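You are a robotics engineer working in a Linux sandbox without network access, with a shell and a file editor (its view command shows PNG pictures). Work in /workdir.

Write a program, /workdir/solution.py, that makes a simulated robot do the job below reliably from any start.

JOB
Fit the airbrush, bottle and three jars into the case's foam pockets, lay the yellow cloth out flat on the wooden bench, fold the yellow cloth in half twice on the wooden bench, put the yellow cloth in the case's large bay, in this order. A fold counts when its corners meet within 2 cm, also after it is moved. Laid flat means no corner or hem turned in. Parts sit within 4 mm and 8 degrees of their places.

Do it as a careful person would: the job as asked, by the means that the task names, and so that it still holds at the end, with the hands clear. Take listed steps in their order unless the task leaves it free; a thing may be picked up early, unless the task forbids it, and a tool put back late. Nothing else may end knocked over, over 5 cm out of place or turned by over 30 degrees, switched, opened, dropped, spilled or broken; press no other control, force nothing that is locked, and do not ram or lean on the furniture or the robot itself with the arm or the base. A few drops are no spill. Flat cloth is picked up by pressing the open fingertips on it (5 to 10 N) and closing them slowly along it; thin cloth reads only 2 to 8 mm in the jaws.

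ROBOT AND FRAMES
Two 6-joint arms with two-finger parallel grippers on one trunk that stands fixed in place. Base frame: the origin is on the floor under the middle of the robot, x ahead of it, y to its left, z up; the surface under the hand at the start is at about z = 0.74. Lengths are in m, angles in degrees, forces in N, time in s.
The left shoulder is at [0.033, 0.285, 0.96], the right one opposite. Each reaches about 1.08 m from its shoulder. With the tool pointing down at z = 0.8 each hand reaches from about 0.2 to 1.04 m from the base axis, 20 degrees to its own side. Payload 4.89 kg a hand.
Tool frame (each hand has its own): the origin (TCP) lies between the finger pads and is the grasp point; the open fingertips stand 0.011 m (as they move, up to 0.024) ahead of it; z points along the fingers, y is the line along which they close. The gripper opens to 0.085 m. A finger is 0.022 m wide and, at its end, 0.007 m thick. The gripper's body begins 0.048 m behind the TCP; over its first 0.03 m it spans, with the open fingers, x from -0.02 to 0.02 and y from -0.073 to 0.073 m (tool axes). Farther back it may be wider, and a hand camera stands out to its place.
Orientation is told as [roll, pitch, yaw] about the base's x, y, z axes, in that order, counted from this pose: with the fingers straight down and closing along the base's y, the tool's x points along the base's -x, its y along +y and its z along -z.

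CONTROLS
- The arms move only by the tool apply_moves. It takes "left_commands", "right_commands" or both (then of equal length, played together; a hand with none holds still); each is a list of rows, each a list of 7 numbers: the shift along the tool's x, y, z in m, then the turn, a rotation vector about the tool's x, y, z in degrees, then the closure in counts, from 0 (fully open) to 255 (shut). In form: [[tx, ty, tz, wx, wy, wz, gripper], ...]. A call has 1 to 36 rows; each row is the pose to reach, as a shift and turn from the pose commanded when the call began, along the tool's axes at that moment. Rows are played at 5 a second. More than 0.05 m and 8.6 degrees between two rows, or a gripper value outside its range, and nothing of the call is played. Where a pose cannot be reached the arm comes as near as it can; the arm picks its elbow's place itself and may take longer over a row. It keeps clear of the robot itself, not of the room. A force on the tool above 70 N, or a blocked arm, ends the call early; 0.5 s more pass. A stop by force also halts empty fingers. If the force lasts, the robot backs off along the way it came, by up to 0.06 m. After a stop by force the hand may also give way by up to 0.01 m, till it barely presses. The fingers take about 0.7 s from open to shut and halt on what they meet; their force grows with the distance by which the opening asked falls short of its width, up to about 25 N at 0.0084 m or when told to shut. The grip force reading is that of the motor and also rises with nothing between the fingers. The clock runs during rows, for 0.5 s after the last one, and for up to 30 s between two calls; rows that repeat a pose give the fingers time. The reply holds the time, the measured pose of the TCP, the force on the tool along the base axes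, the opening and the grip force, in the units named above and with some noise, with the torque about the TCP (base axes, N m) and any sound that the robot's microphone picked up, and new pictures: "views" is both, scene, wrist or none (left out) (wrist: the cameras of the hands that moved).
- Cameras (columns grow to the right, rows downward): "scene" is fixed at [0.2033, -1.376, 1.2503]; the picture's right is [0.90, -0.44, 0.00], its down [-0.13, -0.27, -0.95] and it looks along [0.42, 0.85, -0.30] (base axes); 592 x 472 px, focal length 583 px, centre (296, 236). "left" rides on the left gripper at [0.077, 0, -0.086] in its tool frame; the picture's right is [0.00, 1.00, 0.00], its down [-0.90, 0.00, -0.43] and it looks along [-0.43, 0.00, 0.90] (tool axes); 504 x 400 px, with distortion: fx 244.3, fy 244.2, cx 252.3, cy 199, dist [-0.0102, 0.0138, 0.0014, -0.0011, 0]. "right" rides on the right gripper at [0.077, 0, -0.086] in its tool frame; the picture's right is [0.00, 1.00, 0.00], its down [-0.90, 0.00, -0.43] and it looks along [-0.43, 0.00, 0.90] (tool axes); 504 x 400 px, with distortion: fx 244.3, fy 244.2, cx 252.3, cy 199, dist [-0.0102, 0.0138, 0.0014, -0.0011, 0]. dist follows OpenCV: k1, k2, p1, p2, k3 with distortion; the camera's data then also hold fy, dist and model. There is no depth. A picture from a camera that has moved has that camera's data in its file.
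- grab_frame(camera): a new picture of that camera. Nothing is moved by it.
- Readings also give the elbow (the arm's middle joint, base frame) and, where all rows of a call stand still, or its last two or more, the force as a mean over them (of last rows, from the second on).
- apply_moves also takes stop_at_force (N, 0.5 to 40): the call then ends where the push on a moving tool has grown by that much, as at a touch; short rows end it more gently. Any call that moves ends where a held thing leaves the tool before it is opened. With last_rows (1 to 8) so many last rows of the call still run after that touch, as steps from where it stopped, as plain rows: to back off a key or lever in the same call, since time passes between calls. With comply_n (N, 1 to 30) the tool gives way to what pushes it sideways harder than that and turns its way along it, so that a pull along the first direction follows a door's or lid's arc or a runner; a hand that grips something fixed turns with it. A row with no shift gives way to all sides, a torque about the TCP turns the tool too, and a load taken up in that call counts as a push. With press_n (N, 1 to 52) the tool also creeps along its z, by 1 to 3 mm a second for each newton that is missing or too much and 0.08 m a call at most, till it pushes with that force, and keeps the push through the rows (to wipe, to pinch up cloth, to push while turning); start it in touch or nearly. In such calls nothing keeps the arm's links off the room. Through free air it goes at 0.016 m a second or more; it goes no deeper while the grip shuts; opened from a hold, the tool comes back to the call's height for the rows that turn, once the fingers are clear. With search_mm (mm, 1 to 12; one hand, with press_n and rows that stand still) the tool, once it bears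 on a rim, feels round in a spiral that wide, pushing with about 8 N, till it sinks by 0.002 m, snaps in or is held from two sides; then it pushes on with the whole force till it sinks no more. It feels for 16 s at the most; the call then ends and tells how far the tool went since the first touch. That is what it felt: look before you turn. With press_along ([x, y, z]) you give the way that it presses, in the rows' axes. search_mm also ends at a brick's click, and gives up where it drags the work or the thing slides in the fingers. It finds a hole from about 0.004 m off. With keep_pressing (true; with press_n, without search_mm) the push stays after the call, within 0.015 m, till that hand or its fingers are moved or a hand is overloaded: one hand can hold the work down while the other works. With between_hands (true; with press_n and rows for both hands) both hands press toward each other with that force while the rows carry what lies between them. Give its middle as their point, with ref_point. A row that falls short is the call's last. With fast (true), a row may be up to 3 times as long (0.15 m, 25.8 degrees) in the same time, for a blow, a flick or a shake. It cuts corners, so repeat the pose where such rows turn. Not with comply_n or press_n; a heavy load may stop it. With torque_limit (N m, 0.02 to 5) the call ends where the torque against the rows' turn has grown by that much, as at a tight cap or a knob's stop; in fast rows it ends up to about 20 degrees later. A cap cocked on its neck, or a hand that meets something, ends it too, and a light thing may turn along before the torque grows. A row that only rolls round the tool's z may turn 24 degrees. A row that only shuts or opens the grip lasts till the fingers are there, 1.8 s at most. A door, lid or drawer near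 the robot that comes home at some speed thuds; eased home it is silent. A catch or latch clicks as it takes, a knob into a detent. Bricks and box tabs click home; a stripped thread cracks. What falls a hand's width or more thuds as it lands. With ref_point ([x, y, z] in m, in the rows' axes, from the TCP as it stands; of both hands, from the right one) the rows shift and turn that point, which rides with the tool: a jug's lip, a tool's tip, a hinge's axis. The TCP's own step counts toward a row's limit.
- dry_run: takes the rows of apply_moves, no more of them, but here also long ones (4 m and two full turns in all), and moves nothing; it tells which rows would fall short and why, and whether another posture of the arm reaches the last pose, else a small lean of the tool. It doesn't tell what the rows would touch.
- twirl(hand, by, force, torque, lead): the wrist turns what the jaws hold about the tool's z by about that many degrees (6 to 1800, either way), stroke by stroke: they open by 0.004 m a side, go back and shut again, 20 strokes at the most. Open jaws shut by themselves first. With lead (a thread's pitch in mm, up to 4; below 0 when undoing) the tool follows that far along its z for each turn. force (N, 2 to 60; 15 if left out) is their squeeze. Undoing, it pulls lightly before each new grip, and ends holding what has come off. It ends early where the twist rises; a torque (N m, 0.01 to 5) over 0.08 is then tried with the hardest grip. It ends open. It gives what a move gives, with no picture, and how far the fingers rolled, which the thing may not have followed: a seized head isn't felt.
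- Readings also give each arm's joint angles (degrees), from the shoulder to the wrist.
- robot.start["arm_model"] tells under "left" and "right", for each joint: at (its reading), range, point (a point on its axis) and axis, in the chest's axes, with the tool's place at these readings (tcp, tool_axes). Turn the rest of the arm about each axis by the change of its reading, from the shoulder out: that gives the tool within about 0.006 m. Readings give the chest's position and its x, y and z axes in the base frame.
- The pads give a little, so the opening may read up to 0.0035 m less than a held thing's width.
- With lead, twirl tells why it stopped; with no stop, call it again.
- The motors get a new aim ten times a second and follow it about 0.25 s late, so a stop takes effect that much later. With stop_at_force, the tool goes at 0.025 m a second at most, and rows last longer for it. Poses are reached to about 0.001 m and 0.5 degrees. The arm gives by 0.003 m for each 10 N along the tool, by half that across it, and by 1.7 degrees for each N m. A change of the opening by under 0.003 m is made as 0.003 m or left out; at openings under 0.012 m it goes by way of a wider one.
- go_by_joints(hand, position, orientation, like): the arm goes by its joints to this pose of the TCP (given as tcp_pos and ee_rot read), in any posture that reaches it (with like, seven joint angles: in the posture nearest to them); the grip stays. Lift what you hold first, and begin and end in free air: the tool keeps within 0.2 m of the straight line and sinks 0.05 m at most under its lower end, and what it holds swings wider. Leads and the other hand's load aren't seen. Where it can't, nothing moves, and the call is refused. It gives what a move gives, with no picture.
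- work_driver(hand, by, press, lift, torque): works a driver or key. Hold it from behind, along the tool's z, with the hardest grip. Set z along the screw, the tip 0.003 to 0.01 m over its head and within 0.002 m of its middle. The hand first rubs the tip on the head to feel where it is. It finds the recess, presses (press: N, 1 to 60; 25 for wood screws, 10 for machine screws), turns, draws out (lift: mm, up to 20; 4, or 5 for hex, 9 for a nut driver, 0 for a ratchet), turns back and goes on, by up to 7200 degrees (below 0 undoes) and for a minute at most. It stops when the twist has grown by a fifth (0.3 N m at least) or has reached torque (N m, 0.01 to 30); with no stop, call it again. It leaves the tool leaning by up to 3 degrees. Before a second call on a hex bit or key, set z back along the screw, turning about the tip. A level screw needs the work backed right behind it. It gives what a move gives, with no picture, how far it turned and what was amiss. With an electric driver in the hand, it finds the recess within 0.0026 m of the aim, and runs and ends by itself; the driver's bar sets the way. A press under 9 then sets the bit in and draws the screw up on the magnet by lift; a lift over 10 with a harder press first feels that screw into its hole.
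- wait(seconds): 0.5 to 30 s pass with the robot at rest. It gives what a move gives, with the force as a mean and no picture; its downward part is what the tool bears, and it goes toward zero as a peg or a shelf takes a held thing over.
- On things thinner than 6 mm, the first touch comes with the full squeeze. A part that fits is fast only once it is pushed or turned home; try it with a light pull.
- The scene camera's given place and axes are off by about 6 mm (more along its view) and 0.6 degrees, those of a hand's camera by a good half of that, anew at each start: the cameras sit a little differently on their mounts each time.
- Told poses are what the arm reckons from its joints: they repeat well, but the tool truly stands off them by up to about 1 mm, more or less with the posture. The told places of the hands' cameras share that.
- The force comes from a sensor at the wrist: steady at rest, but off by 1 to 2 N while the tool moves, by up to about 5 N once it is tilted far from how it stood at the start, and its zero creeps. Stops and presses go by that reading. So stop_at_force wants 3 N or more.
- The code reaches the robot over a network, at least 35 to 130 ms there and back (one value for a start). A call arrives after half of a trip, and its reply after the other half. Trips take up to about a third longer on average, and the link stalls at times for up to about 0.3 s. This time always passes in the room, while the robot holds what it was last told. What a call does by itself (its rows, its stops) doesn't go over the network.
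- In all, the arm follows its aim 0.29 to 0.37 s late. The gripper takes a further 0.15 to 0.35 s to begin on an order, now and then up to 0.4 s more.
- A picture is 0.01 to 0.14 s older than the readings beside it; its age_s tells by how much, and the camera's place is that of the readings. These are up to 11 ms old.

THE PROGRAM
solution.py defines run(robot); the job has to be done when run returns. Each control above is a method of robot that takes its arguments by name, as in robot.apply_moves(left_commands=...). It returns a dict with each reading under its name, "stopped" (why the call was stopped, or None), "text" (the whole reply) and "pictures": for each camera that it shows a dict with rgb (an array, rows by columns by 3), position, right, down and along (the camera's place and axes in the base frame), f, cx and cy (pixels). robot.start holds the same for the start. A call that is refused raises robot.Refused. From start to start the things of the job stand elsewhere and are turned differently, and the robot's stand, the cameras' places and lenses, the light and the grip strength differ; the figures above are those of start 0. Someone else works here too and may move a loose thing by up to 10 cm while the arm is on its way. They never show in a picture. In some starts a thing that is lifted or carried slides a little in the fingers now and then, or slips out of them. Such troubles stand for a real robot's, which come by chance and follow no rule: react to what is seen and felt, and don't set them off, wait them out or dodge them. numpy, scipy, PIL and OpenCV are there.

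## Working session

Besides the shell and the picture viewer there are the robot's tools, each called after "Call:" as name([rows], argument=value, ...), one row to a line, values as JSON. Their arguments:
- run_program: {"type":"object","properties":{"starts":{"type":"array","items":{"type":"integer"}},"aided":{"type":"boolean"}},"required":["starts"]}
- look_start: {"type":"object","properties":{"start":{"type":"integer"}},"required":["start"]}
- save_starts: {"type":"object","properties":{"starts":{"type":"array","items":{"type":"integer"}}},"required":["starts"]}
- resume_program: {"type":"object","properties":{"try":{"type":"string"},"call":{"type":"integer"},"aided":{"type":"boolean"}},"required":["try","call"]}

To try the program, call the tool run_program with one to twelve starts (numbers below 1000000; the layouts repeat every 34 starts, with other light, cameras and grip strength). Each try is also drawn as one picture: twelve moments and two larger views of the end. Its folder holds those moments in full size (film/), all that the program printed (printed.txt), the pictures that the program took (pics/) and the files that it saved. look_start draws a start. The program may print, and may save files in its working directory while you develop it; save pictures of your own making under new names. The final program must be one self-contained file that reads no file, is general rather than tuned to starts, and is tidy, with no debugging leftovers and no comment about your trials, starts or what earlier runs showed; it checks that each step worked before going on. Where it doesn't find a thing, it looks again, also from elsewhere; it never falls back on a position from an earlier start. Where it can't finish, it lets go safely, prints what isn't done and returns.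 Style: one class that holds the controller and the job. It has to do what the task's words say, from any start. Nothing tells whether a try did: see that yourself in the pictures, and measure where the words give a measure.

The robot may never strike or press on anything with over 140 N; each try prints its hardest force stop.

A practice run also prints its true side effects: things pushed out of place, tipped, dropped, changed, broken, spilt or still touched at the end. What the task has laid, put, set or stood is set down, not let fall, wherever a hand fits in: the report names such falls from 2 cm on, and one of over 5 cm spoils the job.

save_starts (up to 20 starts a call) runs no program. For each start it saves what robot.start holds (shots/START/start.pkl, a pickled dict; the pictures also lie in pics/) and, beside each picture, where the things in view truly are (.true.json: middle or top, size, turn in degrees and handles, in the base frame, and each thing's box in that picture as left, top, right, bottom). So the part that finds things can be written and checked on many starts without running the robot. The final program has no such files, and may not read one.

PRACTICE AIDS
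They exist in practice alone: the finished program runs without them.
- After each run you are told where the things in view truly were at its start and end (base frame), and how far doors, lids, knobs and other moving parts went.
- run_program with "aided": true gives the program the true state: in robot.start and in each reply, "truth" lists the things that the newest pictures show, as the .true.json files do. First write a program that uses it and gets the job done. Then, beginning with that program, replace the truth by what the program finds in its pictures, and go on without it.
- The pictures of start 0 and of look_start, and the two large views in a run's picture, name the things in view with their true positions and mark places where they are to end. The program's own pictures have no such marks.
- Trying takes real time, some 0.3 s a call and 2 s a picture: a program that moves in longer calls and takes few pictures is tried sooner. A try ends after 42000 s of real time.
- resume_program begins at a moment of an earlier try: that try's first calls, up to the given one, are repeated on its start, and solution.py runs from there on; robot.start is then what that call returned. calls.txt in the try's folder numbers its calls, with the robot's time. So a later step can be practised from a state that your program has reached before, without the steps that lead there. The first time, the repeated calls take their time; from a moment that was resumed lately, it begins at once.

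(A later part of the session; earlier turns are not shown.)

```bash
cd /workdir; cat src/80_cloth.py
```

```text
    # ------------------------------------------------------------------ laying the cloth out flat

    def bite(self, shape):
        """Takes the cloth by a lobe of it and lifts it; gives the hand."""
        inner = shape.inner[::37]
        depth = np.linalg.norm(inner[:, None] - shape.rim[::5], axis=2).min(axis=1)
        merit = np.linalg.norm(inner - shape.middle, axis=1) - 3 * np.maximum(0.028 - depth, 0) + np.minimum(self.free(inner, 0.02), 0.06)
        for point in self.bitten[-3:] + [tip.p for tip in tips(shape) if roughness(tip) < 0.012]:
            merit -= 0.08 * (np.linalg.norm(inner - point, axis=1) < 0.05)
        order = np.argsort(-merit)
        for uneven, p in [*itertools.product((0.001, 0.009), inner[order[:40:2]]), *itertools.product((0.009,), inner[order[40::2]])]:
            for hand in sorted(HANDS, key=lambda hand: abs(norm(p - self.arms[hand].base) - 0.6)):
                for grips in self.grip_choices({hand: (p, np.cross(UP, unit(p - shape.middle)))}, 0.06, uneven):
                    self.bitten.append(p)
                    if not self.pinch(grips, 0.06, 7):
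                        raise Trouble("the jaws missed the cloth")
                    self.move({hand: [self.within_arms({hand: lifted(grips[hand], 0.26)})[hand]]})
                    return hand
        raise Trouble("the cloth is out of reach")

    def open_out(self, shape):
        """Lays the crumpled cloth down as a triangle, keeps one end in hand, and spreads it by that end and a free corner."""
        self.find_diagonal(self.bite(shape))
        grips = {hand: self.pose(hand) for hand in HANDS}
        outline = rim_of([(0.02, 0.235), (0.02, -0.235), (-0.25, -0.05), (-0.25, 0.05)])
        lay = next(filter(self.can_lay, self.lays([(grips, 0), (grips, 180)], outline, 0.22, final=False)), None)
        if lay is None:
            raise Trouble("there is no room to lay the cloth down")
        self.drag(lay)
        apex = lay.end - 0.22 * toward(lay.out)
        hand = min(HANDS, key=lambda hand: abs(norm((apex - self.arms[hand].base)[:2]) - 0.6))
        self.holding = OTHER[hand]
        self.release([hand], toward(lay.out))
        held = Record(p=at_height(self.pose(self.holding)[0], 0))
        for _ in range(3):
            self.cloth_at = (2 * apex + self.pose(hand)[0]) / 3
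            shape = self.see_cloth(0.33, looks=1)
            corners = [tip for tip in tips(shape) if 0.21 < norm(tip.p - held.p) < 0.355 and tip.angle > 55]
            if not any(self.spread({hand: tip, self.holding: held}, shape, 0.29) for tip in sorted(corners, key=roughness)):
                break
            if not self.holding:
                return
        raise Trouble("no free corner of the cloth was to be had")

    def best_sides(self, shape, crosswise=False):
        """The sides by which to take the nearly open cloth, the best first: whole hems across from what is amiss."""
        found = sides(shape)
        amiss = lambda side: min([0.06] + [other.fault for other in found if other.inward @ side.inward < -0.7])
        rank = lambda side: side.fault - 0.15 * amiss(side) - 0.002 * side.inward @ self.led + 0.02 * crosswise * abs(side.inward @ self.led)
        return sorted(found, key=rank)

    @staticmethod
    def shared_out(ends):
        """The ways to share two places out between the hands."""
        return [dict(zip(HANDS, pair)) for pair in sorted((ends, ends[::-1]), key=lambda pair: pair[1].p[1] - pair[0].p[1])
                if unit(pair[0].p - pair[1].p)[1] > -0.3]

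    def lay_again(self, shape, fault, crosswise):
        """Spreads the nearly open cloth anew, by a side with no more than some fault; False where none is fit for that."""
        return any(self.spread(corners, shape, 0.27) for side in self.best_sides(shape, crosswise) if side.fault < fault
                   for corners in self.shared_out(side.ends))

    def tug(self, shape, side):
        """Slides the cloth along by one hem, so that pleats and what is tucked under roll out; False where there is no room."""
        line, hem = np.cross(UP, side.inward), (side.middle, turn(UP, heading(-side.inward)))
        on_hem = lambda tip: tip.p + 0.007 * side.inward + 0.036 * line * np.sign(line @ (side.middle - tip.p))
        square, goals = oblong(CLOTH_SIDE, CLOTH_SIDE, CLOTH_SIDE), []
        for pull, drift, swing in itertools.product((0.1, 0.08, 0.06), (0, 0.012, -0.012, 0.024, -0.024), (0, 4, -4, 8, -8)):
            p, R = placed(hem, (np.array([pull, drift, 0]), turn(UP, swing)))
            gap = self.free(p + square @ R.T).min()
            if gap > -0.02:
                goals.append((min(gap, 0.012) + 0.2 * pull - 0.1 * abs(drift) - 4e-4 * abs(swing), p, R))
        choices = [grips for corners in self.shared_out(side.ends)
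                   for grips in self.grip_choices({hand: (on_hem(tip), line) for hand, tip in corners.items()}, 0.04)]
        for (_, *goal), grips in itertools.product(sorted(goals, key=lambda entry: -entry[0]), choices[:2]):
            shifts = {hand: placed(goal, relative(hem, grip))[0] - grip[0] for hand, grip in grips.items()}
            ends = {hand: (p + shifts[hand], R) for hand, (p, R) in grips.items()}
            if self.free(np.array([p for p, _ in ends.values()])).min() > 0.014 and self.leeway(per_hand([ends, moved(ends, 0.1 * UP)])) > 0.004:
                self.touch_down(grips, 0.04, 5)
                self.rub(shifts, (0.04, 0.04), 5, 8)
                self.cloth_at = at_height(placed(goal, ([-CLOTH_SIDE / 2, 0, 0], np.eye(3)))[0], self.top)
                return True
        return False

    def spread(self, corners, shape, depth):
        """Lifts the cloth by two neighbouring corners and lays it out trailing; False where the hands have no room for that."""
        line = unit(corners["left"].p - corners["right"].p)
        inward = np.cross(UP, line) * np.sign(np.cross(UP, line) @ (shape.middle - corners["left"].p))
        places = {}
        for hand in self.idle():
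            along, across = sorted((turn(UP, way) @ -corners[hand].out for way in (45, -45)), key=lambda side: side @ inward)
            places[hand] = corners[hand].p + SIDE_IN * along + (HEM_IN + PINCH / 2) * across, across
        choices = [{**{hand: self.pose(hand) for hand in HANDS}, **grips} for grips in self.grip_choices(places, PINCH)[:2]]
        holds = [({hand: squared(pose, line) for hand, pose in grips.items()}, heading(-inward)) for grips in choices]
        lay = self.plan_spread(holds, depth)
        if lay is None or lay.gap < -0.025:
            return False
        grips = choices[[hold is lay.grips for hold, _ in holds].index(True)]
        if not self.pinch({hand: grips[hand] for hand in places}, PINCH):
            self.unpinch(list(places))
            return True
        self.holding = None
        start = {hand: way[0] for hand, way in self.drag_way(lay).items()}
        onward = ((start["left"][0] + start["right"][0] - grips["left"][0] - grips["right"][0]) / 2 + 0.14 * inward) / 2
        steps = [self.within_arms({hand: (at_height(p + shift, self.top + z), R) for hand, (p, R) in lay.grips.items()})
                 for shift, z in ((0.08 * inward, 0.17), (onward, depth + 0.03))]
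        self.through(steps, speed=0.17)
        self.carry_to(start)
        if len(places) == 1 or norm(corners["left"].p - corners["right"].p) < CLOTH_SIDE - 0.005:
            self.stretch()
        lay.hold = {hand: (unit(p) * (self.span() - 0.0005) / 2, R) for hand, (p, R) in lay.hold.items()}
        self.drag(lay)
        self.led, self.tugs = toward(lay.out), 0
        self.smooth_out(self.led)
        self.cloth_at = lay.end - 0.075 * self.led
        return True

    # ------------------------------------------------------------------ folding and stowing

    def fold_holds(self, shape):
        """Ways to pinch the flat cloth at both ends of a middle line, each with the heading in which to lay it then.

        The half that comes to lie on top creeps forward in laying, so the line is set back by a little."""
        box, holds = bounds(shape), []
        for across in (*box.axes.T[:2], *-box.axes.T[:2]):
            line, half = nearest_side(box, np.cross(UP, across))
            ends = [Record(p=halfway(shape, box.middle + way * (half - FOLD_IN) * line, across) - 0.002 * across) for way in (1, -1)]
            for pair in self.shared_out(ends):
                choices = self.grip_choices({hand: (end.p, across) for hand, end in pair.items()}, PINCH)
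                holds += [(grips, heading(across)) for grips in choices[:1]]
        return holds

    def fold_once(self, shape, spines):
        """Lifts the flat cloth by its middle line and lays it down doubled.

        Like the next two steps, it gives the sides on which the cloth's folds then lie, or None where there is no room."""
        depth = (CLOTH_SIDE - PINCH) / 2
        can_turn = functools.cache(lambda out, *end: self.plan_turn(
            Record(middle=end + (CLOTH_SIDE / 4 - depth) * toward(out), axes=turn(UP, out), size=CLOTH_SIDE * np.array([0.5, 1.04])), toward(out)))
        outline = oblong(depth, depth + 0.052, CLOTH_SIDE + 0.04)
        lays = self.lays(self.fold_holds(shape), outline, depth, slide=0.06, height=0.031, course=90, enough=0.005)
        lay = next((lay for lay in lays if lay.gap > 0 and can_turn(lay.out, *lay.end) and self.can_lay(lay)), None)
        if lay is None:
            return None
        if not self.pinch(lay.grips, PINCH):
            self.unpinch(HANDS)
            return spines
        self.through([moved(lay.grips, 0.12 * UP), self.within_arms(moved(lay.grips, (depth + 0.03) * UP))], speed=0.12)
        self.drag(lay)
        self.release(HANDS, toward(lay.out))
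        return [toward(lay.out)]

    def plan_turn(self, box, spine):
        """The roomiest way to turn one end of the doubled cloth over onto the other; or None.

        The end is laid a little short, since it creeps forward when the folded cloth is picked up."""
        (spine, half_width), found = nearest_side(box, spine), []
        for side, insets, lean in itertools.product((1, -1), itertools.permutations([(0.01, 0.02), (0.127, 0.148)]), (LAYING_LEAN, 15)):
            way, half = nearest_side(box, side * np.cross(UP, spine))
            places = lambda ahead, k: {hand: box.middle + ahead * way + (half_width - inset[k]) * spine for hand, inset in zip(HANDS, insets)}
            gaps = [self.free(np.array([*places(end * (half + 0.018), 0).values()])).min() for end in (-1, 1)]
            radius = half - TWO_LAYERS.inset - 0.004
            for stands in self.stands(places(TWO_LAYERS.inset - half, 0), -way, TWO_LAYERS.opening)[:1]:
                arc = [self.edge_poses(moved(stands, radius * (1 - np.cos(t)) * way), way, 0.011 + 0.6 * radius * np.sin(t),
                                       np.interp(t, [0, np.pi], [-TWO_LAYERS.lean, lean])) for t in np.linspace(0, np.pi, 7)]
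                room = self.leeway(self.with_release(arc, way))
                if room > 0.003 and gaps[0] > 0:
                    ironing = {hand: (p, stands[hand][1]) for hand, p in places(half - 0.056, 1).items()}
                    found.append((min(room, 0.012) + min(gaps[1], 0.01) + 0.001 * lean, Record(stands=stands, way=way, arc=arc[1:], ironing=ironing)))
        return max(found, key=lambda entry: entry[0], default=(0, None))[1]

    def fold_again(self, shape, spines):
        """Scoops up one end of the doubled cloth, turns it over onto the other, and strokes it flat."""
        plan = self.plan_turn(bounds(shape), spines[0])
        if plan is None:
            return None
        if not self.scoop(plan.stands, -plan.way, TWO_LAYERS):
            self.unscoop(plan.stands, -plan.way, TWO_LAYERS)
            return spines
        self.through(plan.arc, speed=0.13)
        self.release(HANDS, plan.way, 0.05)
        self.iron(plan.ironing, plan.way, TWO_LAYERS)
        self.cloth_at = self.cloth_at + CLOTH_SIDE / 4 * plan.way
        return spines + [-plan.way]

    def plan_stow(self, box, spines):
        """The way to take the folded cloth by its hems and lay it trailing into the bay that turns it least; or None."""
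        (way, half), (aside, half_width) = (nearest_side(box, -spine) for spine in spines[::-1])
        pin, depth = (half - FOUR_LAYERS.inset) * way + (half_width - 0.05) * aside, 2 * half - FOUR_LAYERS.inset
        bay = self.case[0] + self.case[1] @ BAY_MIDDLE
        line = np.linspace(box.middle, bay, 20)
        high = max(thing.top for thing in self.boxes.values() if outside(thing, line).min() < 0.14) - self.top + depth + 0.04
        up = [(-0.3 * depth, 0.7 * depth), (-0.7 * depth, depth), (-0.7 * depth, high)]
        down = [(-depth - 0.035, high, 0), (-depth - 0.035, depth + 0.03, 0), (-depth - 0.03, depth + 0.012, 0), (-depth, depth - 0.02, 0),
                (-0.02, 0.024, LAYING_LEAN), (0.0, 0.014, LAYING_LEAN)]
        found = []
        for hand, quarter in itertools.product(HANDS, range(4)):
            swing = wrap(heading(self.case[1][:, 0]) + 90 * quarter - heading(way))
            frame = turn(UP, swing)
            end, out = bay + frame @ (pin + 0.014 * way - 0.005 * aside), frame @ way
            for stands in self.stands({hand: box.middle + pin}, way, FOUR_LAYERS.opening):
                peel = [self.edge_poses(moved(stands, x * way), way, z, 0) for x, z in up]
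                lay = [{hand: on_edge(end + x * out + z * UP, frame @ stands[hand][1], out, lean)} for x, z, lean in down]
                room = self.leeway(self.with_release(peel + lay, out))
                if room > 0.003:
                    found.append((abs(swing) + 200 * (quarter % 2) - 2000 * min(room, 0.012),
                                  Record(stands=stands, way=way, peel=peel, lay=lay, out=out, frame=frame)))
        return min(found, key=lambda entry: entry[0], default=(0, None))[1]

    def stow(self, shape, spines):
        """Scoops the folded cloth up and lays it into the bay."""
        if not self.check_case(self.close_up(self.case[0], self.top + 0.2)):
            self.cloth_at = None
            raise Trouble("the case isn't where it was")
        plan = self.plan_stow(bounds(shape), spines)
        if plan is None:
            return None
        if not self.scoop(plan.stands, plan.way, FOUR_LAYERS):
            self.unscoop(plan.stands, plan.way, FOUR_LAYERS)
            return spines
        self.through(plan.peel, speed=0.12)
        self.keep_hold(plan.stands)
        self.through(plan.lay[:2], speed=0.13, turn_speed=30)
        self.cloth_at = self.case[0] + self.case[1] @ BAY_MIDDLE
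        self.through(plan.lay[2:], speed=0.11)
        self.release(plan.stands, plan.out, 0.05)
        return [plan.frame @ spine for spine in spines]

    def in_bay(self, shape):
        return bool(np.all(np.abs(((shape.rim - self.case[0]) @ self.case[1] - BAY_MIDDLE)[:, :2]) < np.array(BAY_SIZE) / 2 + 0.008))

    def flatten(self, shape, crosswise):
        """One step toward the cloth lying flat: after a lay a tug by the hem that trailed, then one by the best hem, else another lay."""
        share, self.tugs = shape.area / CLOTH_SIDE ** 2, self.tugs + 1
        hems = [side for side in self.best_sides(shape) if side.fault < 0.04]
        trailing = [side for side in hems if side.inward @ self.led > 0.8]
        if trailing and self.tugs == 1 and share > 0.7 and self.tug(shape, trailing[0]):
            return
        if hems and self.tugs <= 2 and share > 0.9 and self.tug(shape, hems[0]):
            return
        if share < 0.58 or not self.lay_again(shape, 0.1 if share > 0.66 else 0.03, crosswise):
            self.open_out(shape)

    def put_cloth_away(self):
        """Takes the cloth on, step by step, from whatever state it is seen in."""
        spines = []
        for step in range(CLOTH_STEPS):
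            try:
                if self.cloth_at is None:
                    self.survey()
                    self.note_packed()
                    if self.cloth_at is None:
                        break
                shape = self.see_cloth(0.3 if len(spines) == 2 else 0.41)
                slack, after = 1 + 0.06 * max(step - STRICT_STEPS, 0), None
                if neat(shape, len(spines), slack):
                    if len(spines) == 2 and self.in_bay(shape):
                        return
                    if spines or self.free(shape.rim).min() > -0.008 * slack ** 2:
                        after = (self.fold_once, self.fold_again, self.stow)[len(spines)](shape, spines)
                spines = after or []
                if after is None:
                    self.flatten(shape, crosswise=step > 8)
            except Trouble as trouble:
                print("trying again:", trouble)
                self.put_down()
        raise Trouble("the cloth isn't folded in the bay")

    def check_all(self):
        """Looks whether the parts are still in their pockets, and fits in again what isn't."""
        self.boxes = {name: box for name, box in self.boxes.items() if name not in self.packed}
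        if not self.check_pockets(range(len(PLACES))):
            self.pack()

    def run(self):
        steps = [("finding the way round", self.calibrate), ("fitting the parts into their pockets", self.pack),
                 ("making room on the bench", self.make_room), ("laying out, folding and stowing the cloth", self.put_cloth_away),
                 ("the last check of the pockets", self.check_all)]
        try:
            while steps:
                steps[0][1]()
                steps.pop(0)
        except (Trouble, self.robot.Refused) as trouble:
            print(f"stopped, since {trouble}; not done:", ", ".join(name for name, _ in steps))
        self.put_down()
        self.travel(self.others_parked({}), brisk=True)
```

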